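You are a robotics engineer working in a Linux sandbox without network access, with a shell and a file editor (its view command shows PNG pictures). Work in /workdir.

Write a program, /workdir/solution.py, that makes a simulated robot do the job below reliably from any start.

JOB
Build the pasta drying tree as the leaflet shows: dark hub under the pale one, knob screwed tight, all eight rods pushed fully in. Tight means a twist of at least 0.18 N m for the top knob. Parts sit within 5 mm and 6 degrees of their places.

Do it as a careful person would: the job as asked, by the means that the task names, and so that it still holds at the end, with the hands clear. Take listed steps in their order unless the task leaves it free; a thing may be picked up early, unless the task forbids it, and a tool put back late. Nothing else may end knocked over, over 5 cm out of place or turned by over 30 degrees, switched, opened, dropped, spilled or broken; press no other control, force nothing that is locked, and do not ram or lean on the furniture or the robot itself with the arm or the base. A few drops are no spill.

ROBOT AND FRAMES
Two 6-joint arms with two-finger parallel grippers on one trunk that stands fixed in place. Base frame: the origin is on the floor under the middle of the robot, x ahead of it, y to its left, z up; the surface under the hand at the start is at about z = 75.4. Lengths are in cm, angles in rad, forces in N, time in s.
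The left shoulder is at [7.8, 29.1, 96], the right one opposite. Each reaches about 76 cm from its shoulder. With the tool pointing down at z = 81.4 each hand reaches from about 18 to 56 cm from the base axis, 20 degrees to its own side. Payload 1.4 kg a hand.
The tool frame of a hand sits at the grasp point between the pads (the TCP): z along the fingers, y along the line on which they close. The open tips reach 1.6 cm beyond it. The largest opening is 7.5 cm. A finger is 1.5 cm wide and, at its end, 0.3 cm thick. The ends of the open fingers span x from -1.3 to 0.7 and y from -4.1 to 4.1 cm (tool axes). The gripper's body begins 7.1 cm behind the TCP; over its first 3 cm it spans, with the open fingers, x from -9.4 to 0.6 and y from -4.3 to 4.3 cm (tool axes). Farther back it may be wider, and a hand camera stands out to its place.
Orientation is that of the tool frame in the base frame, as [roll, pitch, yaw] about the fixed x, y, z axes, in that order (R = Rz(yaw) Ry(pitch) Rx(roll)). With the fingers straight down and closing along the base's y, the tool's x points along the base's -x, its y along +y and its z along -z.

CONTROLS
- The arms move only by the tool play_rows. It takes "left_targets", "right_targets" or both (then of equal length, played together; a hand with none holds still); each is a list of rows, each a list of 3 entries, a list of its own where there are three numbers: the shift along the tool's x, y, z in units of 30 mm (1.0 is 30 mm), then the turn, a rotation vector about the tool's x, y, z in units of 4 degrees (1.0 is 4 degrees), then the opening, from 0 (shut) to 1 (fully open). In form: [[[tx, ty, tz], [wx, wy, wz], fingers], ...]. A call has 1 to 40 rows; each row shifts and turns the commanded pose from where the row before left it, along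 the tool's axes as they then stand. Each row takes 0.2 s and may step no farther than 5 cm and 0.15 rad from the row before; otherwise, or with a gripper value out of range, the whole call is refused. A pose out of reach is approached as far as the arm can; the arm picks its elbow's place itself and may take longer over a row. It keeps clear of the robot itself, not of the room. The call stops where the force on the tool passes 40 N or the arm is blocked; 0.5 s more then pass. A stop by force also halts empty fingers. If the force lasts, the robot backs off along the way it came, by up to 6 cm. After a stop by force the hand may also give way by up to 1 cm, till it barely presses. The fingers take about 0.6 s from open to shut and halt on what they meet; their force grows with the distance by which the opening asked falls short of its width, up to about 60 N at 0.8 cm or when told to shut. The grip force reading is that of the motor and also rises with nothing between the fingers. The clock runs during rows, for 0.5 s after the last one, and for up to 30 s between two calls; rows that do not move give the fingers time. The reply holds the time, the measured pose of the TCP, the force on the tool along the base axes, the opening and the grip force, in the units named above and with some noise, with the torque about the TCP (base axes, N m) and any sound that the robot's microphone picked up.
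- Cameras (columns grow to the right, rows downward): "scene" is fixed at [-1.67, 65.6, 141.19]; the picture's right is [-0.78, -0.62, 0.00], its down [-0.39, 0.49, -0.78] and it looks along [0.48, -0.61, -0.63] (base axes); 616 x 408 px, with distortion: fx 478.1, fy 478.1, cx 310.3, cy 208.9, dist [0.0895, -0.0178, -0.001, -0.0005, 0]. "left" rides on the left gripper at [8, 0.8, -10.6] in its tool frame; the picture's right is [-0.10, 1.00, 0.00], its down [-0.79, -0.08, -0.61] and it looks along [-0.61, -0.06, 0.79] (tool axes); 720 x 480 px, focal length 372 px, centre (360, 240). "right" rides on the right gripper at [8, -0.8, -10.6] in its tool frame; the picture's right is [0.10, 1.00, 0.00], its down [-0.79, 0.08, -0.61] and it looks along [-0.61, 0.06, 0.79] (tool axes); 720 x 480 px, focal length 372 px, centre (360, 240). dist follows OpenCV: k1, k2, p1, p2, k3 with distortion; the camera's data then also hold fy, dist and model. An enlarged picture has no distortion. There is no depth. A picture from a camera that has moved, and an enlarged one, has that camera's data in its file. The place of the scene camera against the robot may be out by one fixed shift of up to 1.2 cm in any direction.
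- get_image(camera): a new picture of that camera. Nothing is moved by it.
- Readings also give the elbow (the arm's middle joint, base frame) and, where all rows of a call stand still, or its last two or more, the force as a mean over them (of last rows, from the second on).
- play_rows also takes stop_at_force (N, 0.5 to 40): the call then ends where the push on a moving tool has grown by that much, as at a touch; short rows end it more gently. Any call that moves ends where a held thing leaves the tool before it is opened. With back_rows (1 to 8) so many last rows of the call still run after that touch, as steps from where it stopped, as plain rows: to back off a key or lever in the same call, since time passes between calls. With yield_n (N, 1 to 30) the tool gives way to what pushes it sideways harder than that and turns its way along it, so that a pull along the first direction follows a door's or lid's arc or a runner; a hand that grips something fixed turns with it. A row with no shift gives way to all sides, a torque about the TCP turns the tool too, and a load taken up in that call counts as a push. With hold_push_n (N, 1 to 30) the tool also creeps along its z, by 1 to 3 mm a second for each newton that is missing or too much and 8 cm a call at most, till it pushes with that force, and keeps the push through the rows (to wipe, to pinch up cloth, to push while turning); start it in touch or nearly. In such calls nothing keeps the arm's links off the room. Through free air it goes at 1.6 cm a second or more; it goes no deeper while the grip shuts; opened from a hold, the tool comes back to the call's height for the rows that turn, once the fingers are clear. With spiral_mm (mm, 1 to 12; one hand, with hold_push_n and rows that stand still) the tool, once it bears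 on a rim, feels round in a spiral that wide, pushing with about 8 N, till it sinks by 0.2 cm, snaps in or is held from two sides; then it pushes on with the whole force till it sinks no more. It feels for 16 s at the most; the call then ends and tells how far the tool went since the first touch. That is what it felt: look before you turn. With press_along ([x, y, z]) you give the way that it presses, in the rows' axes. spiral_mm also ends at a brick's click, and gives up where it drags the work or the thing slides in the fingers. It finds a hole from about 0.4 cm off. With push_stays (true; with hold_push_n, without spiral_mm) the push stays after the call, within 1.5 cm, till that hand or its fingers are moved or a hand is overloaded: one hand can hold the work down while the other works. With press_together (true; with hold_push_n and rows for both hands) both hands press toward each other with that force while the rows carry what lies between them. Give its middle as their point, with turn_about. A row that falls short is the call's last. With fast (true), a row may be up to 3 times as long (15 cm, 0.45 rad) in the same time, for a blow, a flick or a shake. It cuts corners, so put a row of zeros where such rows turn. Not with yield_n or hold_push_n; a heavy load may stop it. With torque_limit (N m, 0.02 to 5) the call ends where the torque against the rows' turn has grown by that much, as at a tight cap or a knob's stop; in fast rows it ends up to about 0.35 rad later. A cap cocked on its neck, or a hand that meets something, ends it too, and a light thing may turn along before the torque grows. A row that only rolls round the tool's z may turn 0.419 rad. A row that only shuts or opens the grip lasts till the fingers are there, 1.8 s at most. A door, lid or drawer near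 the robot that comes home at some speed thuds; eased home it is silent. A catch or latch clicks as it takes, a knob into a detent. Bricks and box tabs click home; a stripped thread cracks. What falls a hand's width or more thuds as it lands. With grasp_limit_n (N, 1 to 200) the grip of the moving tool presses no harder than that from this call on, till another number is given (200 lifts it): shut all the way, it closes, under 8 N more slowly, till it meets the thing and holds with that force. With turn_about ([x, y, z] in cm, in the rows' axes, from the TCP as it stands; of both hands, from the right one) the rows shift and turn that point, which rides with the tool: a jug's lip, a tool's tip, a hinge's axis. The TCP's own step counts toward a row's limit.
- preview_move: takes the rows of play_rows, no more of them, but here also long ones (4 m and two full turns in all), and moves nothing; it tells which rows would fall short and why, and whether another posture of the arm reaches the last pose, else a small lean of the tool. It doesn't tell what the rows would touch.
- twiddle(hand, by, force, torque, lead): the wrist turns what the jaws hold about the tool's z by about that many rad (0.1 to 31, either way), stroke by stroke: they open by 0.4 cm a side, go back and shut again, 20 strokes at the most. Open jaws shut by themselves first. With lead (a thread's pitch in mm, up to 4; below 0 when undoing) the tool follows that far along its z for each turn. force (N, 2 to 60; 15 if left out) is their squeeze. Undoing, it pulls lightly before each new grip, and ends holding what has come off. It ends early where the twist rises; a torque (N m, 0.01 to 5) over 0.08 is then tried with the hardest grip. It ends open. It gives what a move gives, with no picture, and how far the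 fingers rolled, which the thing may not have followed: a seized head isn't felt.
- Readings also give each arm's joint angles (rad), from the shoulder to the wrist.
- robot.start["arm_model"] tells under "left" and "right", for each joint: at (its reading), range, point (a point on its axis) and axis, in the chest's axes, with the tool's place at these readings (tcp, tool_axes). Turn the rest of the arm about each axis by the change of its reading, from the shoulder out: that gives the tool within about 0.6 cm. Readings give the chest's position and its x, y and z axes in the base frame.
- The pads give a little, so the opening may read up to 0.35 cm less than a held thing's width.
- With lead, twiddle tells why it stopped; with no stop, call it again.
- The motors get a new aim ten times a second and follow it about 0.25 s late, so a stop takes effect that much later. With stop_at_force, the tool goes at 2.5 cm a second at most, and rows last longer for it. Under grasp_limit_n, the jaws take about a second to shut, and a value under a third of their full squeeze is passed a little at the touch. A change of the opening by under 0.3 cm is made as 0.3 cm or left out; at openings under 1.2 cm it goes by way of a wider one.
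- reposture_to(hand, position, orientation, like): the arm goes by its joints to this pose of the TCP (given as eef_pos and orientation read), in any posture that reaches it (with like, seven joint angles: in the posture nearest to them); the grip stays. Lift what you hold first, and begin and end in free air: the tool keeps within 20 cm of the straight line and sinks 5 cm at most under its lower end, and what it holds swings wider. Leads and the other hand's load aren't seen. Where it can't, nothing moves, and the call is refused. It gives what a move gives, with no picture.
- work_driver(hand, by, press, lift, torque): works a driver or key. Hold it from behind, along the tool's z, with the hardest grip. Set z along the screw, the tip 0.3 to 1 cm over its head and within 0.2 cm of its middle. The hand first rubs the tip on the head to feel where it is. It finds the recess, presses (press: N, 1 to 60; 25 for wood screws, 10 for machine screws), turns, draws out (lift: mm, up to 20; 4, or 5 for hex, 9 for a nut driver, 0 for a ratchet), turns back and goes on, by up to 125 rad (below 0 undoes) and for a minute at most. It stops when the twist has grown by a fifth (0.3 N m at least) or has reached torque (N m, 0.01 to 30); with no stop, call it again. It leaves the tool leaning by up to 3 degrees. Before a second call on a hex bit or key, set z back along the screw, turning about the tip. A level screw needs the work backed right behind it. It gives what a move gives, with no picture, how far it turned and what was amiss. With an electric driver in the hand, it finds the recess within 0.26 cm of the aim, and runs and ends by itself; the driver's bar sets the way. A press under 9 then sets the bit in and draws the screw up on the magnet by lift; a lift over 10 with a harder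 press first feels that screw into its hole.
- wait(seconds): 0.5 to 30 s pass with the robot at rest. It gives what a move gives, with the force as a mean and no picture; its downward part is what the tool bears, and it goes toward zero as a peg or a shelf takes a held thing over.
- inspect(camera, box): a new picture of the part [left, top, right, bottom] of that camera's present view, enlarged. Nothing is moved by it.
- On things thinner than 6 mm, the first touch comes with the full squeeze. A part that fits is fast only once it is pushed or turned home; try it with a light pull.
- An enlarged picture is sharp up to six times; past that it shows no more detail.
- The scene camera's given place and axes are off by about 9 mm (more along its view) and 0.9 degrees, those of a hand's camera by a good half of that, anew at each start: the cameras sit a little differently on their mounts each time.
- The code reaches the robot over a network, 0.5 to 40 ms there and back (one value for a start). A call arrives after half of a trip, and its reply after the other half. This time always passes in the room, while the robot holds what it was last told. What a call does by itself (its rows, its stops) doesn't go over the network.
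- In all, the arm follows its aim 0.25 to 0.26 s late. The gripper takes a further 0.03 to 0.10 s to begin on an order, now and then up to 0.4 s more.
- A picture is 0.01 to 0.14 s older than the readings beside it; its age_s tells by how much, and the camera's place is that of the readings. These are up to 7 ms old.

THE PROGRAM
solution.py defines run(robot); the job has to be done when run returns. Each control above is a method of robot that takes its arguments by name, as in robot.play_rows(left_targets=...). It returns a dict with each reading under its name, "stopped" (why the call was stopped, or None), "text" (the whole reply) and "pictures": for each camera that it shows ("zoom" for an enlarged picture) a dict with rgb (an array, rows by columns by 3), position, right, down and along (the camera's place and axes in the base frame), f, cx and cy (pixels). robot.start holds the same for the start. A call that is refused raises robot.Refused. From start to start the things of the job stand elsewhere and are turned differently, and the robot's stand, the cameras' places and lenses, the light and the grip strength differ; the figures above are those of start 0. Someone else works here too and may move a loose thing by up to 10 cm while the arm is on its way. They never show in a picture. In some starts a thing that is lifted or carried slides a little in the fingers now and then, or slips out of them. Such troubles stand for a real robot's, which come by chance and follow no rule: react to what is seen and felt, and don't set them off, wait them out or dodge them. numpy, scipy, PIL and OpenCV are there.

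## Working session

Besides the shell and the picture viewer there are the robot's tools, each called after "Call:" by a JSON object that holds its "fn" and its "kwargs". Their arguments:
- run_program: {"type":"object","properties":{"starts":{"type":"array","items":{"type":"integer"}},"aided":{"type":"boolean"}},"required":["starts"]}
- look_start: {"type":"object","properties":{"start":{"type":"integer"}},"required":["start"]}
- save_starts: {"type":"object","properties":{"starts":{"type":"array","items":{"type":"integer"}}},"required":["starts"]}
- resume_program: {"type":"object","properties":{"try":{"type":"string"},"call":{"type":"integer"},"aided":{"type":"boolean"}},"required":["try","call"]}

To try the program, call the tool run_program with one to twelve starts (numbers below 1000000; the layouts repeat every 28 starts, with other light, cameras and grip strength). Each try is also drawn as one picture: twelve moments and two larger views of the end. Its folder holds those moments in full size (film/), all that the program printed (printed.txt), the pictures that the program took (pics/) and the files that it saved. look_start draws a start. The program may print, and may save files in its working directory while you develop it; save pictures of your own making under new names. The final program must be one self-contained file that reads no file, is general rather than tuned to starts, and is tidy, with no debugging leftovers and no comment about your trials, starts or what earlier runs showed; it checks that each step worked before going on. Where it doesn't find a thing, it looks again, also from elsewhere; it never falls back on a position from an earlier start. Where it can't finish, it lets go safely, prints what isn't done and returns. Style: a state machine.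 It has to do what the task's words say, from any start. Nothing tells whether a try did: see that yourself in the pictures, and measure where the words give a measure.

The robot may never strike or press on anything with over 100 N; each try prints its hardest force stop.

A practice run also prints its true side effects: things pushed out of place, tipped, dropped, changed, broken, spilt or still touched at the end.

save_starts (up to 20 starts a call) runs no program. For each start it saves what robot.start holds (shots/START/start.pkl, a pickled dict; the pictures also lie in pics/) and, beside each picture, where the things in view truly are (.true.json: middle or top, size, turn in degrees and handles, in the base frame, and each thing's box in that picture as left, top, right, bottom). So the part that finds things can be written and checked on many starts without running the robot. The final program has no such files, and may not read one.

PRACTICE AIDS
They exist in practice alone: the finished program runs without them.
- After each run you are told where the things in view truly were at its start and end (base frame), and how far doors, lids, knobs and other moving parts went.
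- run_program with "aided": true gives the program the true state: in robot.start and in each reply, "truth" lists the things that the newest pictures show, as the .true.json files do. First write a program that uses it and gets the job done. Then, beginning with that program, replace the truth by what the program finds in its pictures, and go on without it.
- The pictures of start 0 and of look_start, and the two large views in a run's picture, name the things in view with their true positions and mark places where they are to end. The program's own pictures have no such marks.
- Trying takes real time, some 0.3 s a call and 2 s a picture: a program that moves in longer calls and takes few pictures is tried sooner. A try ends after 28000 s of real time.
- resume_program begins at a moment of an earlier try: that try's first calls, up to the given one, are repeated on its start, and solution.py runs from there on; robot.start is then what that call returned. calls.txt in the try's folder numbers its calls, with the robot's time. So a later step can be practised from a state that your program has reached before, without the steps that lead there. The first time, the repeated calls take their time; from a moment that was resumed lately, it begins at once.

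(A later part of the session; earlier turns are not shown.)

```bash
cd /workdir; ls; ls src dev; wc -l src/*; cat build.sh
```

```text
__pycache__
build.sh
dev
pics
runs
shots
solution.py
src
start0
dev:
devlib.py
dry.py
e1.py
e2.py
e3.py
explib.py
f0.py
grip.py
harness.py
ideal.py
kin.py
lib.py
m.py
mont.py
p.sh
stiff.py
t1.py
t2.py
t3.py
t4.py
t5.py
vis.py
w0.py
w1.py
w2.py
x1.py
x2.py
x3.py
xlib.py

src:
a_geom.py
b_shapes.py
c_belief.py
d_vision.py
e_plan.py
f_arm.py
g_look.py
h_grip.py
i_fit.py
  187 src/a_geom.py
  276 src/b_shapes.py
  165 src/c_belief.py
  245 src/d_vision.py
   79 src/e_plan.py
  205 src/f_arm.py
  199 src/g_look.py
  173 src/h_grip.py
   58 src/i_fit.py
 1587 total
#!/bin/bash
# build.sh [experiment files...]: with none, the final program
cd /workdir
if [ $# -eq 0 ]; then cat src/*.py > solution.py; else cat src/*.py dev/harness.py $(for x in "$@"; do echo dev/$x.py; done) > solution.py; fi
python3 -m py_compile solution.py && wc -l solution.py
```

```bash
cd /workdir; cat src/a_geom.py src/b_shapes.py
```

```text
import functools
import itertools
import math

import cv2
import numpy as np
from scipy.linalg import block_diag
from scipy.sparse.csgraph import dijkstra
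from scipy.spatial import ConvexHull
from scipy.spatial.transform import Rotation

# ---------------------------------------------------------------- geometry (cm, rad)

DEG = math.pi / 180
UP = np.array([0.0, 0.0, 1.0])


def rx(a):
    c, s = math.cos(a), math.sin(a)
    return np.array([[1, 0, 0], [0, c, -s], [0, s, c]])


def ry(a):
    c, s = math.cos(a), math.sin(a)
    return np.array([[c, 0, s], [0, 1, 0], [-s, 0, c]])


def rz(a):
    c, s = math.cos(a), math.sin(a)
    return np.array([[c, -s, 0], [s, c, 0], [0, 0, 1]])


def rot(v):
    return cv2.Rodrigues(np.array(v, float))[0]


def rotvec(R):
    return cv2.Rodrigues(np.array(R, float))[0][:, 0]


def skew(v):
    return np.array([[0, -v[2], v[1]], [v[2], 0, -v[0]], [-v[1], v[0], 0]])


def cross(a, b):
    return a[..., [1, 2, 0]] * b[..., [2, 0, 1]] - a[..., [2, 0, 1]] * b[..., [1, 2, 0]]


def norm(v):
    return np.sqrt(np.square(v).sum(-1))


def unit(v):
    return np.asarray(v, float) / max(norm(v), 1e-9)


def pose(R=None, p=(0, 0, 0)):
    T = np.eye(4)
    if R is not None:
        T[:3, :3] = R
    T[:3, 3] = p
    return T


def shift(x=0.0, y=0.0, z=0.0):
    return pose(p=(x, y, z))


def moved(T, step):
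    """T shifted along the base's axes."""
    return pose(T[:3, :3], T[:3, 3] + step)


def inv(T):
    return pose(T[:3, :3].T, -T[:3, :3].T @ T[:3, 3])


def apply(T, points):
    return np.asarray(points) @ T[:3, :3].T + T[:3, 3]


def nudge(T, d):
    """T shifted by d[:3] and turned by d[3:], both along its own axes."""
    return T @ pose(rot(d[3:]), d[:3])


def offset(A, B):
    """The nudge that takes A to B."""
    D = inv(A) @ B
    return np.concatenate([D[:3, 3], rotvec(D[:3, :3])])


def carry(T):
    """Turns a small nudge of a frame into the nudge of what is fixed to it at T."""
    C = np.zeros((6, 6))
    C[:3, :3] = C[3:, 3:] = T[:3, :3].T
    C[:3, 3:] = -T[:3, :3].T @ skew(T[:3, 3])
    return C


def spread(cm, degrees):
    return np.concatenate([np.ones(3) * cm, np.ones(3) * degrees * DEG])


def between(A, B, step=1.5, turn=4 * DEG):
    """Poses from just after A to B, on a straight line."""
    d = offset(A, B)
    n = max(1, math.ceil(max(norm(d[:3]) / step, norm(d[3:]) / turn)))
    return [nudge(A, d * k / n) for k in range(1, n + 1)]


# ---------------------------------------------------------------- the arms' kinematics

SIDE = {"left": -1.0, "right": 1.0}
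LOW = np.array([-2.58, -1.535, 0.035, -1.535, 0.035, -2.059])
HIGH = np.array([3.01, 2.059, 3.054, 1.535, 3.106, 2.059])
DOWN = np.diag([-1.0, 1.0, -1.0])
WRIST_TO_TCP = np.array([4.4, 0.0, 16.63])
UPPER, FORE, FORE_BEND = 26.4, math.hypot(24.5, 6.0), math.atan2(6.0, 24.5)
OPENING = 7.5


def aim(azimuth, tilt, roll=0.0):
    """Tool axes, in degrees: pointing down at tilt 0, level along the azimuth at tilt 90."""
    return rz(azimuth * DEG) @ ry(-tilt * DEG) @ DOWN @ rz(roll * DEG)


def chain(side, q):
    """The tool's pose, and a point on each joint's axis with that axis."""
    s = SIDE[side]
    Z = rz(s * q[0])
    foot = np.array([6.0, -30.0 * s, 96.0])
    shoulder = foot + 2.0 * Z[:, 0]
    elbow = shoulder + UPPER * (math.sin(q[1]) * Z[:, 0] + math.cos(q[1]) * UP)
    bend = q[1] + q[2] - FORE_BEND
    fore = elbow + FORE * (math.sin(bend) * Z[:, 0] + math.cos(bend) * UP)
    P = Z @ ry(q[1] + q[2] + q[3] - math.pi)
    wrist = fore - 7.4 * P[:, 2]
    R = P @ rx(-s * (q[4] - math.pi / 2)) @ DOWN @ rz(s * q[5])
    points = np.array([foot, shoulder, elbow, fore, wrist, wrist])
    axes = np.array([s * UP, Z[:, 1], Z[:, 1], Z[:, 1], -s * P[:, 0], s * R[:, 2]])
    return pose(R, wrist + R @ WRIST_TO_TCP), points, axes


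def fk(side, q):
    return chain(side, q)[0]


def jacobian(side, q):
    """The tool's nudge for a turn of each joint."""
    T, points, axes = chain(side, q)
    return np.vstack([(cross(axes, T[:3, 3] - points) @ T[:3, :3]).T, (axes @ T[:3, :3]).T])


def ik(side, T):
    s = SIDE[side]
    wrist = T[:3, 3] - T[:3, :3] @ WRIST_TO_TCP - (6.0, -30.0 * s, 96.0)
    azimuth = math.atan2(wrist[1], wrist[0])
    M = rz(-azimuth) @ T[:3, :3] @ DOWN
    bend = math.asin(max(-1.0, min(1.0, -M[1, 2])))
    pitch = math.atan2(M[0, 2], M[2, 2])
    roll = -math.atan2(M[1, 0], M[1, 1])
    u = math.hypot(wrist[0], wrist[1]) - 2.0 + 7.4 * math.sin(pitch)
    v = wrist[2] + 7.4 * math.cos(pitch)
    c = (u * u + v * v - UPPER ** 2 - FORE ** 2) / (2 * UPPER * FORE)
    if abs(c) > 1:
        return None
    e = math.acos(c)
    q2 = math.atan2(u, v) - math.atan2(FORE * math.sin(e), UPPER + FORE * c)
    q3 = e + FORE_BEND
    q4 = (pitch - q2 - q3) % (2 * math.pi) - math.pi
    return np.array([s * azimuth, q2, q3, q4, math.pi / 2 - s * bend, s * roll])


def leeway(q):
    """How far a posture is from the joints' limits, a stretched elbow and a locked wrist."""
    return min((q - LOW).min(), (HIGH - q).min(), q[2] - FORE_BEND - 0.25, 1.3 - abs(q[4] - math.pi / 2))


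def camera_mount(side):
    s = SIDE[side]
    along = unit([-0.609, 0.0595 * s, 0.791])
    right = np.array([0.0975 * s, 0.995, 0.0])
    right = unit(right - along * (along @ right))
    return pose(np.c_[right, cross(along, right), along], [7.96, -0.77 * s, -10.63])


# ---------------------------------------------------------------- the shapes of things

EDGE_STEP = 0.04
BOARD_Z, BOARD_THICK = 76.6, 1.2
COLLAR_TOP, SOCKET_DEPTH = 4.7, 3.5
SHOULDER, SPIGOT_TOP, STUD_TOP = 21.5, 27.1, 28.5
HUB_HALF, HUB_THICK, HOLE_DEPTH = 2.8, 2.8, 2.0
ROD_HALF, KNOB_HALF = 8.0, 1.6
LEAFLET_LEAN = 24 * DEG
STAND = shift(10.0, -32.0)
NOTCHES = [pose(ry(90 * DEG), (-6.0, s * (21.5 + 4.2 * k), 1.5)) for s in (1, -1) for k in range(4)]


def square(half, half_y=None):
    return np.array([[1, 1], [-1, 1], [-1, -1], [1, -1]]) * (half, half_y or half)


def level(outline, z):
    return np.c_[outline, np.full(len(outline), z)]


def box(x0, x1, y0, y1, z0, z1):
    return np.array(list(itertools.product((x0, x1), (y0, y1), (z0, z1))), float)


class Shape:
    """A rigid thing: its sharp edges, its round flanks, the solids that hide them and its bulk."""

    def __init__(self):
        self.points, self.tangents, self.corners = np.zeros((3, 0, 3))
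        self.counts = np.zeros(0, int)
        self.tubes, self.solids, self.blocks = [], [], []

    def add(self, points, tangents):
        self.points = np.vstack([self.points, points])
        self.tangents = np.vstack([self.tangents, tangents])
        self.counts = np.r_[self.counts, np.arange(len(points)) - len(points) // 2]

    def line(self, a, b):
        length = norm(b - a)
        trim = min(0.12, 0.3 * length)
        s = np.arange(trim, length - trim, EDGE_STEP)[:, None]
        self.add(a + s * unit(b - a), np.tile(unit(b - a), (len(s), 1)))

    def loop(self, corners):
        for a, b in zip(corners, np.roll(corners, -1, 0)):
            self.line(a, b)

    def circle(self, T, radius):
        a = np.arange(0, 2 * math.pi, EDGE_STEP / radius)
        ring = np.c_[np.cos(a), np.sin(a), 0 * a]
        self.add(apply(T, radius * ring), cross(UP, ring) @ T[:3, :3].T)

    def solid(self, corners):
        self.corners = np.vstack([self.corners, corners])
        middle = corners.mean(0)
        planes = np.unique(ConvexHull(corners).equations.round(6), axis=0)
        self.solids.append((middle, norm(corners - middle).max(), planes))

    def block(self, middle, half_x, half_y, half_z, radius=0.0):
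        self.blocks.append((shift(*middle), (half_x - radius, half_y - radius, half_z, radius)))

    def prism(self, outline, z0, z1, ends=(True, True), radius=0.0):
        low, high = level(outline, z0), level(outline, z1)
        for a, b in zip(low, high):
            self.line(a, b)
        for ring in itertools.compress((low, high), ends):
            self.loop(ring)
        self.solid(np.vstack([low, high]))
        self.block((*outline.mean(0), (z0 + z1) / 2), *np.ptp(outline, axis=0) / 2, (z1 - z0) / 2, radius)

    def tube(self, z0, z1, r0, r1, ends=(True, True)):
        a = np.arange(20) * math.pi / 10
        ring = np.c_[np.cos(a), np.sin(a)]
        self.tubes.append((z0, z1, r0, r1))
        self.solid(np.vstack([level(r0 * ring, z0), level(r1 * ring, z1)]))
        self.block((0, 0, (z0 + z1) / 2), r0, r0, (z1 - z0) / 2, r0)
        for z, r in itertools.compress(((z0, r0), (z1, r1)), ends):
            self.circle(shift(z=z), r)

    def slender(self):
        size = np.ptp(self.corners, axis=0)
        return size[2] > 4 * size[0]

    def balls(self):
        """Balls (x, y, z, radius) that fill the bulk."""
        balls = []
        for T, (x, y, z, radius) in self.blocks:
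            halves = np.array([x + radius, y + radius, z])
            r = halves.min()
            rows = [np.linspace(r - h, h - r, 1 + math.ceil(1.5 * (h - r) / r)) for h in halves]
            balls.append(level(apply(T, list(itertools.product(*rows))), r))
        return np.vstack(balls)

    def edges(self, eye, angle):
        """Edge samples about `angle` apart as seen from `eye`: points and tangents."""
        rays = self.points - eye
        seen = norm(cross(self.tangents, rays)) / np.square(rays).sum(1)
        every = 2 ** np.round(np.log2(np.clip(angle / (EDGE_STEP * seen + 1e-9), 1, 512))).astype(int)
        keep = self.counts % every == 0
        out = [(self.points[keep], self.tangents[keep])]
        reach, bearing = math.hypot(eye[0], eye[1]), math.atan2(eye[1], eye[0])
        for z0, z1, r0, r1 in self.tubes:
            c = (r0 + (r1 - r0) * (eye[2] - z0) / (z1 - z0)) / max(reach, 1e-6)
            for sign in (-1, 1) if abs(c) < 0.95 else ():
                a = bearing + sign * math.acos(c)
                low, high = [np.array([r * math.cos(a), r * math.sin(a), z]) for z, r in ((z0, r0), (z1, r1))]
                n = round(math.acos(min(1.0, unit(low - eye) @ unit(high - eye))) / angle)
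                p = low + (np.arange(n)[:, None] + 0.5) / max(n, 1) * (high - low)
                out.append((p, np.tile(unit(high - low), (n, 1))))
        return [np.vstack(column) for column in zip(*out)]

    def hides(self, eye, points, margin):
        hidden = np.zeros(len(points), bool)
        rays = points - eye
        lengths = np.square(rays).sum(1)
        for middle, radius, planes in self.solids:
            t = np.clip(rays @ (middle - eye) / lengths, 0, 1)
            near = np.flatnonzero(norm(eye - middle + t[:, None] * rays) < radius + 0.3)
            if len(near):
                slope = rays[near] @ planes[:, :3].T
                t = (margin - planes[:, :3] @ eye - planes[:, 3]) / np.where(np.abs(slope) < 1e-9, 1e-9, slope)
                enter, leave = np.where(slope < 0, t, 0.0).max(1), np.where(slope >= 0, t, 1.0).min(1)
                hidden[near] |= np.maximum(enter, 0.0) < np.minimum(leave, 1.0)
        return hidden


def board_shape():
    shape = Shape()
    shape.prism(square(15.85, 37.92), -BOARD_THICK, 0, (False, True))
    shape.prism(square(2.5) + STAND[:2, 3], 0, 2.97)
    for x, y in itertools.product((-11.5, -0.5), (-27.8, 27.8)):
        shape.prism(square(0.4, 7.8) + (x, y), 0, 1.0, (False, True))
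    return shape


def surroundings_shape():
    """The table and the leaflet that leans behind the board, in the board's frame."""
    shape = Shape()
    shape.block((0, 0, -BOARD_THICK - 10), 200, 200, 10)
    shape.blocks.append((shift(26.6, 0, 12.0) @ pose(ry(LEAFLET_LEAN)), (0.3, 21.2, 14.6, 0.0)))
    return shape


def base_shape():
    shape = Shape()
    shape.tube(0, 2.6, 8.8, 8.8)
    shape.tube(2.6, COLLAR_TOP, 2.4, 2.4)
    shape.loop(level(square(1.125), COLLAR_TOP))
    return shape


def post_shape():
    shape = Shape()
    shape.prism(square(0.9), 0, SHOULDER)
    shape.prism(square(0.6), SHOULDER, SPIGOT_TOP - 0.1, (False, True))
    shape.tube(SPIGOT_TOP, STUD_TOP - 0.05, 0.25, 0.25, (False, True))
    return shape


def hub_shape(twist):
    shape = Shape()
    a, b, h = HUB_HALF, HUB_HALF - 0.8, HUB_THICK / 2
    shape.prism(np.array([[a, b], [b, a], [-b, a], [-a, b], [-a, -b], [-b, -a], [b, -a], [a, -b]]), -h, h, radius=1.0)
    for z in (-h, h):
        shape.loop(level(square(0.76), z) @ rz(twist).T)
    for k in range(4):
        shape.circle(pose(rz(k * 90 * DEG)) @ pose(ry(90 * DEG), (a, 0, 0)), 0.615)
    return shape


def knob_shape():
    shape = Shape()
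    shape.tube(-KNOB_HALF, 0.0, 1.6, 1.6)
    shape.tube(0.0, 0.7, 1.55, 1.55, (False, False))
    shape.tube(0.7, 1.5, 1.55, 1.25, (False, True))
    shape.circle(shift(z=-KNOB_HALF), 0.42)
    return shape


def rod_shape():
    shape = Shape()
    shape.tube(0.13 - ROD_HALF, ROD_HALF - 0.13, 0.5, 0.5)
    return shape


def upright(period, step):
    return [rz(a * DEG) for a in range(0, period, step)]


def lying(period, step):
    return [R @ ry(90 * DEG) for R in upright(period, step)]


def pinch(tilt, height, short):
    """The tool's pose in a part's frame, with the TCP that much short of the part's axis."""
    return pose(aim(0, tilt), (0, 0, height)) @ shift(z=-short)


class Kind:
    """A sort of part: how it looks and lies, its symmetries, and the (cost, tool pose) pairs by which it is held."""

    def __init__(self, shape, colour, rests, step, reversible, width, newtons, grips):
        self.shape, self.colour, self.rests = shape, np.array(colour), rests
        self.width, self.weight, self.grips = width, newtons, grips
        self.spins = np.array([pose(R @ flip) for flip in [np.eye(3), DOWN][:1 + reversible] for R in upright(360, step)])
        self.turns = np.array([1, 1, step == 90])
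        self.middle, self.tip = (shape.corners.min(0) + shape.corners.max(0)) / 2, shape.corners[:, 2].min() * UP


BASE = Kind(base_shape(), (0.42, 0.21, -0.02), upright(90, 15), 90, False, 4.8, 17.0, [])
POST = Kind(post_shape(), (0.0, 0.56, 0.02), lying(360, 4), 90, False, 1.8, 0.55,
            [(abs(tilt - 78) / 40 + abs(z - 14) / 10, pinch(tilt, z, 0.0)) for tilt in range(-116, 117, 8) if abs(tilt) > 55
             for z in (10, 12, 14, 16, 18)])
DARK_HUB, PALE_HUB = [Kind(hub_shape(twist * DEG), colour, upright(90, 10) + lying(180, 15), 90, True, 2 * HUB_HALF, 0.45,
                           [(0.0, pinch(tilt, 0, 0.8)) for tilt in range(-90, 91, 3)])
                      for twist, colour in ((0, (-0.55, 0.41, -0.07)), (45, POST.colour))]
KNOB = Kind(knob_shape(), DARK_HUB.colour, [np.eye(3), DOWN] + lying(360, 30), 15, False, 2 * KNOB_HALF, 0.15,
            [(0.0, pinch(tilt, 0, 0.6)) for tilt in range(-180, 180, 6)])
ROD = Kind(rod_shape(), POST.colour, lying(180, 5), 15, True, 1.0, 0.09,
           [(abs(z) / 10 + short - 0.4, pinch(tilt, z, short)) for tilt in range(42, 139, 8)
            for z in (-6.5, -3.5, -1.5, 0, 1.5, 3.5, 6.5) for short in (0.4, 1.15)])

FINGER_CUTS = np.array([[-5.5, -9.4, 0.3, 2.6], [-4.9, -6.6, 0.3, 2.4], [-1.04, -3.1, 0.1, 0.75], [1.6, -0.8, 0.0, 0.28]])
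FINGER_FRONT = 0.65


@functools.lru_cache(None)
def hand_shape(gap):
    """What the hand hides from its camera. FINGER_CUTS holds z, back edge, inner and outer face."""
    shape = Shape()
    rings = [box(back, FINGER_FRONT, inner + gap / 2, outer + gap / 2, z, z) for z, back, inner, outer in FINGER_CUTS]
    for s, i in itertools.product((1, -1), range(3)):
        shape.solid(np.vstack(rings[i:i + 2]) * (1, s, 1))
    shape.solid(box(-9.4, FINGER_FRONT, -2.6 - gap / 2, 2.6 + gap / 2, -7.2, -5.5))
    shape.solid(box(-9.4, FINGER_FRONT, -4.4, 4.4, -10.1, -7.1))
    return shape


def open_fingers_shape():
    shape = Shape()
    outline = np.array([[0.65, 0, 1.6], [0.65, 0.276, 1.6], [0.65, 0.743, -1.04], [0.65, 2.35, -4.9]])
    back = np.array([[-0.93, 0, 1.3], [-4.49, 0.227, -2.6]])
    for s, edge in itertools.product((1, -1), (outline, back)):
        edge = (edge + (0, OPENING / 2, 0)) * (1, s, 1)
        for a, b in zip(edge, edge[1:]):
            shape.line(a, b)
    return shape


@functools.lru_cache(None)
def hand_balls(gap):
    """Balls (x, y, z, radius) that fill the gripper, its camera and the wrist, in the tool's frame."""
    balls = []
    for z in (1.35, 0.5, -0.4, -1.4, -2.6, -4.2):
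        back, thick = [np.interp(z, FINGER_CUTS[:, 0], FINGER_CUTS[:, k]) for k in (1, 3)]
        r = max(0.2, thick / 2)
        balls += [(x, s * (gap / 2 + r), z, r) for x in np.linspace(back + r, FINGER_FRONT - r, 4) for s in (1, -1)]
    balls += [(x, y, -7.8, 2.2) for x in (-7.4, -4.4, -1.4) for y in (-2.8, 0, 2.8)]
    balls += [(x, y, -6.2, 0.8) for x in (-8.7, 0.0) for y in np.linspace(-1, 1, 5) * max(3.6, 1.8 + gap / 2)]
    balls += [(-4.4, 0, z, 3.0) for z in (-11.5, -14.0, -16.6, -19.0)]
    balls += [(x, 0, -11.8, 0.9) for x in (0.0, 1.7, 3.4, 5.1, 6.8)] + [(8.6, 0.4, -11.4, 1.7), (8.6, -0.4, -11.4, 1.7)]
    return np.array(balls)


def arm_balls(side, q):
    """Balls that fill the links from the shoulder to the wrist."""
    _, points, axes = chain(side, q)
    t = np.linspace(0, 1, 6)[:, None]
    upper, fore = points[1] + t * (points[2] - points[1]), points[2] + t * (points[3] - points[2])
    motor = points[4] - 6.3 * SIDE[side] * axes[4]
    return level(np.vstack([upper, fore, (points[3] + motor) / 2, motor]), 4.2)
```

```bash
cd /workdir; cat src/c_belief.py src/d_vision.py
```

```text
# ---------------------------------------------------------------- what is believed about where things are


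class Belief:
    """One Gaussian over the errors of both arms' readings and of every thing's pose."""

    def __init__(self):
        self.x, self.cov = np.zeros(0), np.zeros((0, 0))

    def enrol(self, sigmas):
        slot = slice(len(self.x), len(self.x) + len(sigmas))
        self.x = np.r_[self.x, np.zeros(len(sigmas))]
        self.cov = block_diag(self.cov, np.diag(np.square(sigmas)))
        return slot

    def fade(self, slot, keep, sigmas):
        """Keeps that share of what is known about the slot and adds fresh doubt."""
        self.x[slot] *= keep
        self.cov[slot] *= keep
        self.cov[:, slot] *= keep
        self.cov[slot, slot] += np.diag(np.square(sigmas))


class Frame:
    """An uncertain pose that rides on its parent frame."""

    def __init__(self, belief, name, shape=None):
        self.belief, self.name, self.shape = belief, name, shape
        self.slot = belief.enrol(np.zeros(6))
        self.parent = self.anchor = None

    def put(self, parent, local, cm, degrees):
        self.parent, self.anchor = parent, local
        self.belief.fade(self.slot, 0.0, spread(cm, degrees))

    def loosen(self, cm, degrees, along_parent=False):
        """Allows for a move of about that size since the frame was last seen."""
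        self.anchor = self.local
        self.belief.x[self.slot] = 0
        C = carry(self.anchor) if along_parent else np.eye(6)
        self.belief.cov[self.slot, self.slot] += C * spread(cm, degrees) ** 2 @ C.T

    @property
    def known(self):
        return self.anchor is not None

    @property
    def local(self):
        return nudge(self.anchor, self.belief.x[self.slot])

    @property
    def T(self):
        return self.local if self.parent is None else self.parent.T @ self.local

    def slope(self):
        """The frame's nudge for a change of each of the belief's numbers."""
        J = np.zeros((6, len(self.belief.x))) if self.parent is None else carry(self.local) @ self.parent.slope()
        J[:, self.slot] += np.eye(6)
        return J


class Part(Frame):
    """A part, and its place (seat) on another part (host), which it enters by `depth` against its own z axis."""

    def __init__(self, belief, name, kind):
        super().__init__(belief, name, kind.shape)
        self.kind, self.fitted, self.host, self.seat, self.depth = kind, False, None, None, 0.0

    def assign(self, host, seat, depth):
        self.host, self.seat, self.depth = host, seat, depth

    @property
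    def error(self):
        """The nudge from the seat to where the part is."""
        return offset(self.host.T @ self.seat, self.T)

    @property
    def tip(self):
        return apply(self.T, self.kind.tip)

    def doubt(self):
        """How unsure the tip's place against the host is."""
        J = carry(shift(*self.kind.tip)) @ (self.slope() - carry(inv(self.host.T) @ self.T) @ self.host.slope())
        return math.sqrt(np.trace(J[:3] @ self.belief.cov @ J[:3].T))

    def hand_over(self, parent, cm, degrees):
        """Lets the part ride on another frame from where it is now."""
        self.put(parent, inv(parent.T) @ self.T, cm, degrees * self.kind.turns)

    def rename_axes(self, spin):
        """Turns the frame by one of the part's symmetries."""
        C, self.anchor = carry(spin), self.local @ spin
        self.belief.x[self.slot] = 0
        self.belief.cov[self.slot] = C @ self.belief.cov[self.slot]
        self.belief.cov[:, self.slot] = self.belief.cov[:, self.slot] @ C.T


class Hand:
    """The true pose of a hand: the joints' readings, corrected for their errors as the cameras show them."""

    MIDDLE = np.array([0.0, 0.6, 1.5, 0.6, 1.57, 0.0])
    DRIFT = np.array([0.08, 0.08, 0.08, 0.12, 0.12, 0.12]) * DEG
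    PLAY = 0.2 * DEG
    KILOGRAMS = np.array([[1.0], [0.8], [0.4], [0.7]]) * (np.arange(6) < np.array([[2], [3], [5], [6]]))

    def __init__(self, belief, side, q):
        self.belief, self.side, self.q = belief, side, q
        self.gap, self.slack = OPENING, np.zeros(6)
        zeros, gains = np.array([1.5, 2.5, 3, 3, 3, 4]) * DEG, np.full(6, 0.006)
        sag, play = np.array([0, 0.08, 0.12, 0.4, 0.4, 0.4]) * DEG, np.array([0.15, 0.05, 0.05, 0.05, 0.1, 0.1]) * DEG
        self.joints = belief.enrol(np.r_[zeros, gains, sag, play, self.DRIFT])
        self.ends = belief.enrol(np.r_[spread(0.4, 0.3), spread(0.15, 0.4)])
        self.foot = shift(6.0, -30.0 * SIDE[side], 96.0)

    def turn_to(self, q):
        travel = q - self.q
        self.q, self.slack = q, np.clip(self.slack - travel / self.PLAY, -1, 1)
        keep = math.exp(-norm(travel) / 0.6 - 0.01)
        self.belief.fade(slice(self.joints.stop - 6, self.joints.stop), keep, self.DRIFT * math.sqrt(1 - keep ** 2))

    def error_terms(self, q):
        """For each joint: its zero, its gain, the weight that it bears, its play and its drift."""
        T, points, axes = chain(self.side, q)
        arms = np.array([points[2], points[3], points[4], apply(T, (-4.4, 0, -9))])[:, None] - points
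        load = 0.098 * (self.KILOGRAMS * (arms[..., 0] * axes[:, 1] - arms[..., 1] * axes[:, 0])).sum(0)
        return np.array([np.ones(6), q - self.MIDDLE, load, self.slack, np.ones(6)])

    def true_angles(self, q):
        return q + (self.error_terms(q) * self.belief.x[self.joints].reshape(5, 6)).sum(0)

    def end_errors(self):
        """How the arm's foot and its tool are off."""
        ends = self.belief.x[self.ends]
        return nudge(self.foot, ends[:6]) @ inv(self.foot), nudge(np.eye(4), ends[6:])

    def at(self, q):
        foot, tool = self.end_errors()
        return foot @ fk(self.side, self.true_angles(q)) @ tool

    def posture(self, T, room=0.0):
        """The readings at which the hand truly is at T, if it gets there with that much leeway."""
        foot, tool = self.end_errors()
        q = wanted = ik(self.side, inv(foot) @ T @ inv(tool))
        if wanted is None or leeway(wanted) < room - 0.15:
            return None
        for _ in range(2):
            q = q + wanted - self.true_angles(q)
        return q if leeway(q) >= room else None

    @property
    def T(self):
        return self.at(self.q)

    @property
    def shape(self):
        return hand_shape(round(self.gap, 1))

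    def slope(self):
        J = np.zeros((6, len(self.belief.x)))
        true = self.true_angles(self.q)
        J[:, self.joints] = np.tile(jacobian(self.side, true), 5) * self.error_terms(self.q).ravel()
        J[:, self.ends] = np.hstack([carry(inv(self.foot) @ fk(self.side, true)), np.eye(6)])
        return J


# ---------------------------------------------------------------- fitting the shapes' edges to pictures

SHAPE_DOUBT = spread(0.025, 0.15)
DEPTH_DOUBT = 0.003


def given_pose(picture):
    u, _, v = np.linalg.svd(np.c_[picture["right"], picture["down"], picture["along"]])
    return pose(u @ v, picture["position"])


class View:
    """A picture from a camera that is fixed at `mount` in a frame; `balls` may stand in its way."""

    def __init__(self, picture, frame, mount, balls=()):
        self.frame, self.mount, self.balls = frame, mount, np.reshape(balls, (-1, 4))
        self.rgb, self.f = picture["rgb"], picture["f"]
        self.centre = np.array([picture["cx"], picture["cy"]]) - 0.5
        self.size = np.array(self.rgb.shape[1::-1])
        if "dist" in picture:
            K = np.array([[self.f, 0, self.centre[0]], [0, self.f, self.centre[1]], [0, 0, 1]])
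            self.rgb = cv2.undistort(self.rgb, K, np.array(picture["dist"]))

    def tone(self):
        """Brightness, warmth and greenness, on a log scale."""
        mix = np.array([[1, 1, 1], [2.5, 0, -2.5], [-1.5, 3, -1.5]], np.float32) / 3
        return cv2.GaussianBlur(np.log(self.rgb.astype(np.float32) + 25.0) @ mix.T, (0, 0), 0.8)

    @property
    def T(self):
        return self.frame.T @ self.mount

    def pixels(self, P):
        """Where points in the camera's axes fall in the picture."""
        return self.centre + self.f * P[..., :2] / np.maximum(P[..., 2:], 0.5)

    def shows(self, P):
        uv = self.pixels(P)
        return (P[..., 2] > 1) & (uv > 5).all(-1) & (uv < self.size - 6).all(-1)

    def may_show(self, thing):
        P = apply(inv(self.T) @ thing.T, np.vstack([thing.shape.corners, thing.shape.points[:1]]))
        uv = self.pixels(P)
        return P[:, 2].max() > 1 and (uv.max(0) > -100).all() and (uv.min(0) < self.size + 100).all()

    def tones(self, points):
        uv = self.pixels(apply(inv(self.T), points)).round().astype(int).clip(0, self.size - 1)
        return self.tone[uv[:, 1], uv[:, 0]]

    def sees(self, points, things):
        seen = self.shows(apply(inv(self.T), points))
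        seen[seen] = ~self.blocked(points[seen], things)
        return seen

    def blocked(self, points, things):
        """Which of these points (base frame) the things, the camera's own hand or the balls hide."""
        eye, hidden = self.T[:3, 3], np.zeros(len(points), bool)
        for thing in [self.frame] * (self.frame.shape is not None) + list(things):
            into = inv(thing.T)
            margin = 0.12 if thing is self.frame else -0.02
            hidden |= thing.shape.hides(apply(into, eye), apply(into, points), margin)
        rays, centres = points - eye, self.balls[:, :3] - eye
        lengths, along = np.square(rays).sum(1)[:, None], rays @ centres.T
        t = np.clip(along / lengths, 0, 1)
        return hidden | (np.square(centres).sum(1) - 2 * t * along + t * t * lengths < self.balls[:, 3] ** 2).any(1)

    def outline(self, shapes, things, gap=7.0):
        """For each (shape, pose): its edge points in sight (own frame), their pixels and their normals."""
        into, found = inv(self.T), []
        for shape, T in shapes:
            M = into @ T
            eye = inv(M)[:3, 3]
            points, tangents = shape.edges(eye, gap / self.f)
            keep = self.shows(apply(M, points)) & ~shape.hides(eye, points, -0.02)
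            found.append((M, points[keep], tangents[keep], apply(T, points[keep])))
        hidden = self.blocked(np.vstack([np.zeros((0, 3))] + [f[3] for f in found]), things)
        out = []
        for (M, points, tangents, _), gone in zip(found, np.split(hidden, np.cumsum([len(f[1]) for f in found], dtype=int))):
            P, t = apply(M, points[~gone]), tangents[~gone] @ M[:3, :3].T
            along = t[:, :2] * P[:, 2:] - P[:, :2] * t[:, 2:]
            out.append((points[~gone], self.pixels(P), along[:, ::-1] * (1, -1) / (norm(along)[:, None] + 1e-9)))
        return out

    def peaks(self, uv, normals, reach):
        """Offsets of the picture's edges across each sample, and a weight for each (zero where there is none)."""
        across, total = np.arange(-reach - 2, reach + 3)[None, :, None] * normals[:, None], 0
        for s in (-3.0, -1.5, 0.0, 1.5, 3.0):
            grid = ((uv + s * normals[:, ::-1] * (1, -1))[:, None] + across).astype(np.float32)
            total = total + cv2.remap(self.tone, grid, None, cv2.INTER_CUBIC, borderMode=cv2.BORDER_REPLICATE)
        g = norm(total[:, 2:] - total[:, :-2]) / 10
        a, b, c = g[:, :-2], g[:, 1:-1], g[:, 2:]
        top = (b >= a) & (b > c)
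        where = np.arange(-reach, reach + 1) + top * 0.5 * (a - c) / np.minimum(a - 2 * b + c, -1e-9)
        return where, top * b ** 2 / (b ** 2 + (0.008 + 0.15 * g.max(1, keepdims=True)) ** 2)

    def response(self):
        """For twelve directions, how clearly an edge runs across that direction, at half size."""
        small = cv2.resize(self.tone, None, fx=0.5, fy=0.5, interpolation=cv2.INTER_AREA)
        gx, gy = [cv2.Sobel(small, cv2.CV_32F, *d, scale=0.125) for d in ((1, 0), (0, 1))]
        xx, xy, yy = (gx * gx).sum(2), (gx * gy).sum(2), (gy * gy).sum(2)
        maps = []
        for a in np.arange(12) * 15 * DEG:
            across = math.cos(a) ** 2 * xx + math.sin(2 * a) * xy + math.sin(a) ** 2 * yy
            e = np.maximum(3 * across - 2 * (xx + yy), 0) / (xx + yy + 0.02 ** 2)
            maps.append(cv2.GaussianBlur(e, (0, 0), 1.0) - 0.7 * cv2.GaussianBlur(e, (0, 0), 5.0))
        return np.pad(maps, ((0, 0), (1, 1), (1, 1)))

    def match(self, uv, normals, shifts):
        """How well an outline lies on the picture's edges when it is moved by each of the shifts."""
        bins = np.round(np.arctan2(normals[:, 1], normals[:, 0]) / (15 * DEG)).astype(int) % 12
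        cells = np.round(uv / 2 + 0.75).astype(int) + np.round(shifts[:, None] / 2).astype(int)
        rows, columns = self.response.shape[1:]
        return self.response[bins, cells[..., 1].clip(0, rows - 1), cells[..., 0].clip(0, columns - 1)].sum(1)

    def relative(self, thing):
        """The thing's pose in the camera's axes, and its nudge there for a change of the belief."""
        M = inv(self.T) @ thing.T
        return M, thing.slope() - carry(self.mount @ M) @ self.frame.slope()


class Fit:
    """A tentative change of the belief that lays the things' edges on those of a picture."""

    def __init__(self, belief, view, things, others=()):
        self.belief, self.view = belief, view
        self.things, self.others = [[t for t in some if view.may_show(t)] for some in (things, others)]
        self.prior = belief.x.copy()
        self.found, self.sought, self.cost, self.gain = {}, {}, 0.0, None

    def share(self, thing):
        return self.found.get(thing, 0.0) / max(self.sought.get(thing, 0), 1)

    def outlines(self, things):
        return self.view.outline([(t.shape, t.T) for t in things], self.things + self.others)

    def evidence(self, thing, samples, blur):
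        """Normal equations for the thing's nudge against the camera, no surer than the shapes are."""
        (points, uv, normals, where, weight), view = samples, self.view
        M, A = view.relative(thing)
        P = apply(M, points)
        scale = view.f / P[:, 2:]
        miss = where - ((view.pixels(P) - uv) * normals).sum(1)[:, None]
        width = np.hypot(blur, 0.02 * scale)
        w = weight * np.exp(-0.5 * (miss / width) ** 2)
        w /= (w.sum(1, keepdims=True) + 0.25) * (1.5 * width) ** 2
        self.found[thing] = (weight * (np.abs(miss) < np.hypot(1.5, 0.04 * scale))).max(1).sum()
        self.sought[thing] = len(points)
        pull = scale * np.c_[normals, -(normals * P[:, :2]).sum(1) / P[:, 2]] @ M[:3, :3]
        middle = points.mean(0)
        J = np.c_[pull, cross(points - middle, pull)]
        H, g = (J * w.sum(1, keepdims=True)).T @ J, J.T @ (w * miss).sum(1)
        depth = DEPTH_DOUBT * np.r_[P.mean(0) @ M[:3, :3], 0, 0, 0]
        soften = np.linalg.inv(np.eye(6) + H @ (np.diag(SHAPE_DOUBT ** 2) + np.outer(depth, depth)))
        return carry(shift(*middle)) @ A, soften @ H, soften @ g

    def refine(self, blurs):
        """Returns the support: edges found, less those missed and the surprise of the change."""
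        belief = self.belief
        for blur in blurs:
            self.found, self.sought, self.gain = {}, {}, None
            sets = [(thing, (points, uv, normals, *self.view.peaks(uv, normals, int(2.5 * blur + 3))))
                    for thing, (points, uv, normals) in zip(self.things, self.outlines(self.things)) if len(points) > 3]
            for _ in range(3 if sets else 0):
                A, H, g = zip(*[self.evidence(thing, samples, blur) for thing, samples in sets])
                A, H, g = np.vstack(A), block_diag(*H), np.concatenate(g)
                spill = belief.cov @ A.T
                weigh = np.linalg.inv(np.eye(len(g)) + H @ A @ spill)
                pull = weigh @ (g + H @ A @ (belief.x - self.prior))
                belief.x = self.prior + spill @ pull
                self.cost, self.gain = pull @ A @ spill @ pull, (spill, weigh @ H)
        return sum(self.found.values()) - 0.25 * sum(self.sought.values()) - 0.5 * self.cost

    def guesses(self, movers, count):
        """Beliefs under which the movers, slid and rolled across the picture, lie well on its edges."""
        belief, view, out = self.belief, self.view, []
        outlines = self.outlines(movers)
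        lead, (points, _, _) = max(zip(movers, outlines), key=lambda pair: len(pair[1][0]))
        uv, normals = [np.vstack([o[k] for o in outlines]) for k in (1, 2)]
        if len(points) < 6:
            return out
        uv, normals = uv[::1 + len(uv) // 250], normals[::1 + len(uv) // 250]
        M, A = view.relative(lead)
        A, P = carry(shift(*points.mean(0))) @ A, apply(M, points.mean(0))
        J = np.vstack([view.f / P[2] * np.c_[np.eye(2), -P[:2] / P[2]] @ M[:3, :3] @ A[:3], unit(P) @ M[:3, :3] @ A[3:]])
        S = J @ belief.cov @ J.T + np.diag([4.0, 4.0, 1e-5])
        reach, pivot = np.minimum(3 * np.sqrt(np.diag(S)), (130, 130, 0.3)), view.pixels(P)
        axes = [np.arange(-(r // 2), r // 2 + 1) * 2 for r in reach[:2]]
        shifts = np.stack(np.meshgrid(*axes), -1).reshape(-1, 2)
        step = 5.0 / norm(uv - pivot).mean()
        for roll in np.arange(-(reach[2] // step), reach[2] // step + 1) * step:
            R = rz(roll)[:2, :2]
            tries = level(shifts, roll)
            score = view.match(pivot + (uv - pivot) @ R.T, normals @ R.T, shifts)
            score = (score - 0.15 * (tries @ np.linalg.inv(S) * tries).sum(1)).reshape(len(axes[1]), -1)
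            tops = np.flatnonzero(score >= cv2.dilate(score, np.ones((5, 5))))
            out += [(score.flat[i], tries[i]) for i in tops[np.argsort(-score.flat[tops])[:count]]]
        out.sort(key=lambda guess: -guess[0])
        apart = [d for score, d in out[:count] if score > 0.5 * out[0][0] and (norm(d[:2]) > 5 or d[2])]
        return [belief.x + belief.cov @ J.T @ np.linalg.solve(S, d) for d in apart]

    def slips(self, thing):
        """Beliefs under which a slender thing lies farther along its own axis, which its flanks do not show."""
        cov, k = self.belief.cov, thing.slot.start + 2
        reach = round(3 * math.sqrt(cov[k, k]) / 0.4) if thing.shape.slender else 0
        return [self.belief.x + cov[k] / cov[k, k] * 0.4 * i for i in range(-reach, reach + 1) if i]

    def search(self, *groups, count=3):
        """Refines from the best first guesses for each group of things in turn."""
        def best_of(starts, blurs):
            results = []
            for self.belief.x in starts:
                results.append((self.refine(blurs), self.belief.x))
            self.belief.x = max(results, key=lambda result: result[0])[1]

        for movers in groups:
            best_of([self.belief.x] + self.guesses(movers, count), (6, 3.5, 2))
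            if len(movers) == 1 and self.slips(movers[0]):
                best_of([self.belief.x] + self.slips(movers[0]), (2, 2))
        return self.refine((2, 1.2, 1))

    def undo(self):
        self.belief.x = self.prior.copy()

    def commit(self):
        if self.gain is not None:
            spill, weigh = self.gain
            cov = self.belief.cov - spill @ weigh @ spill.T
            self.belief.cov = (cov + cov.T) / 2


def true_mount(side, picture):
    """Where the camera really sits on the hand, from the outline of the open fingers."""
    belief = Belief()
    camera, fingers = Frame(belief, "camera"), Frame(belief, "fingers", open_fingers_shape())
    camera.put(None, camera_mount(side), 0.5, 0.3)
    fingers.put(None, np.eye(4), 0, 0)
    fit, results = Fit(belief, View(picture, camera, np.eye(4)), [fingers]), []
    for depth in (-0.7, 0.0, 0.7):
        belief.x = fit.prior + depth * (np.arange(12) == 2)
        results.append((fit.search([fingers]), camera.T))
    return max(results, key=lambda result: result[0])[1]
```

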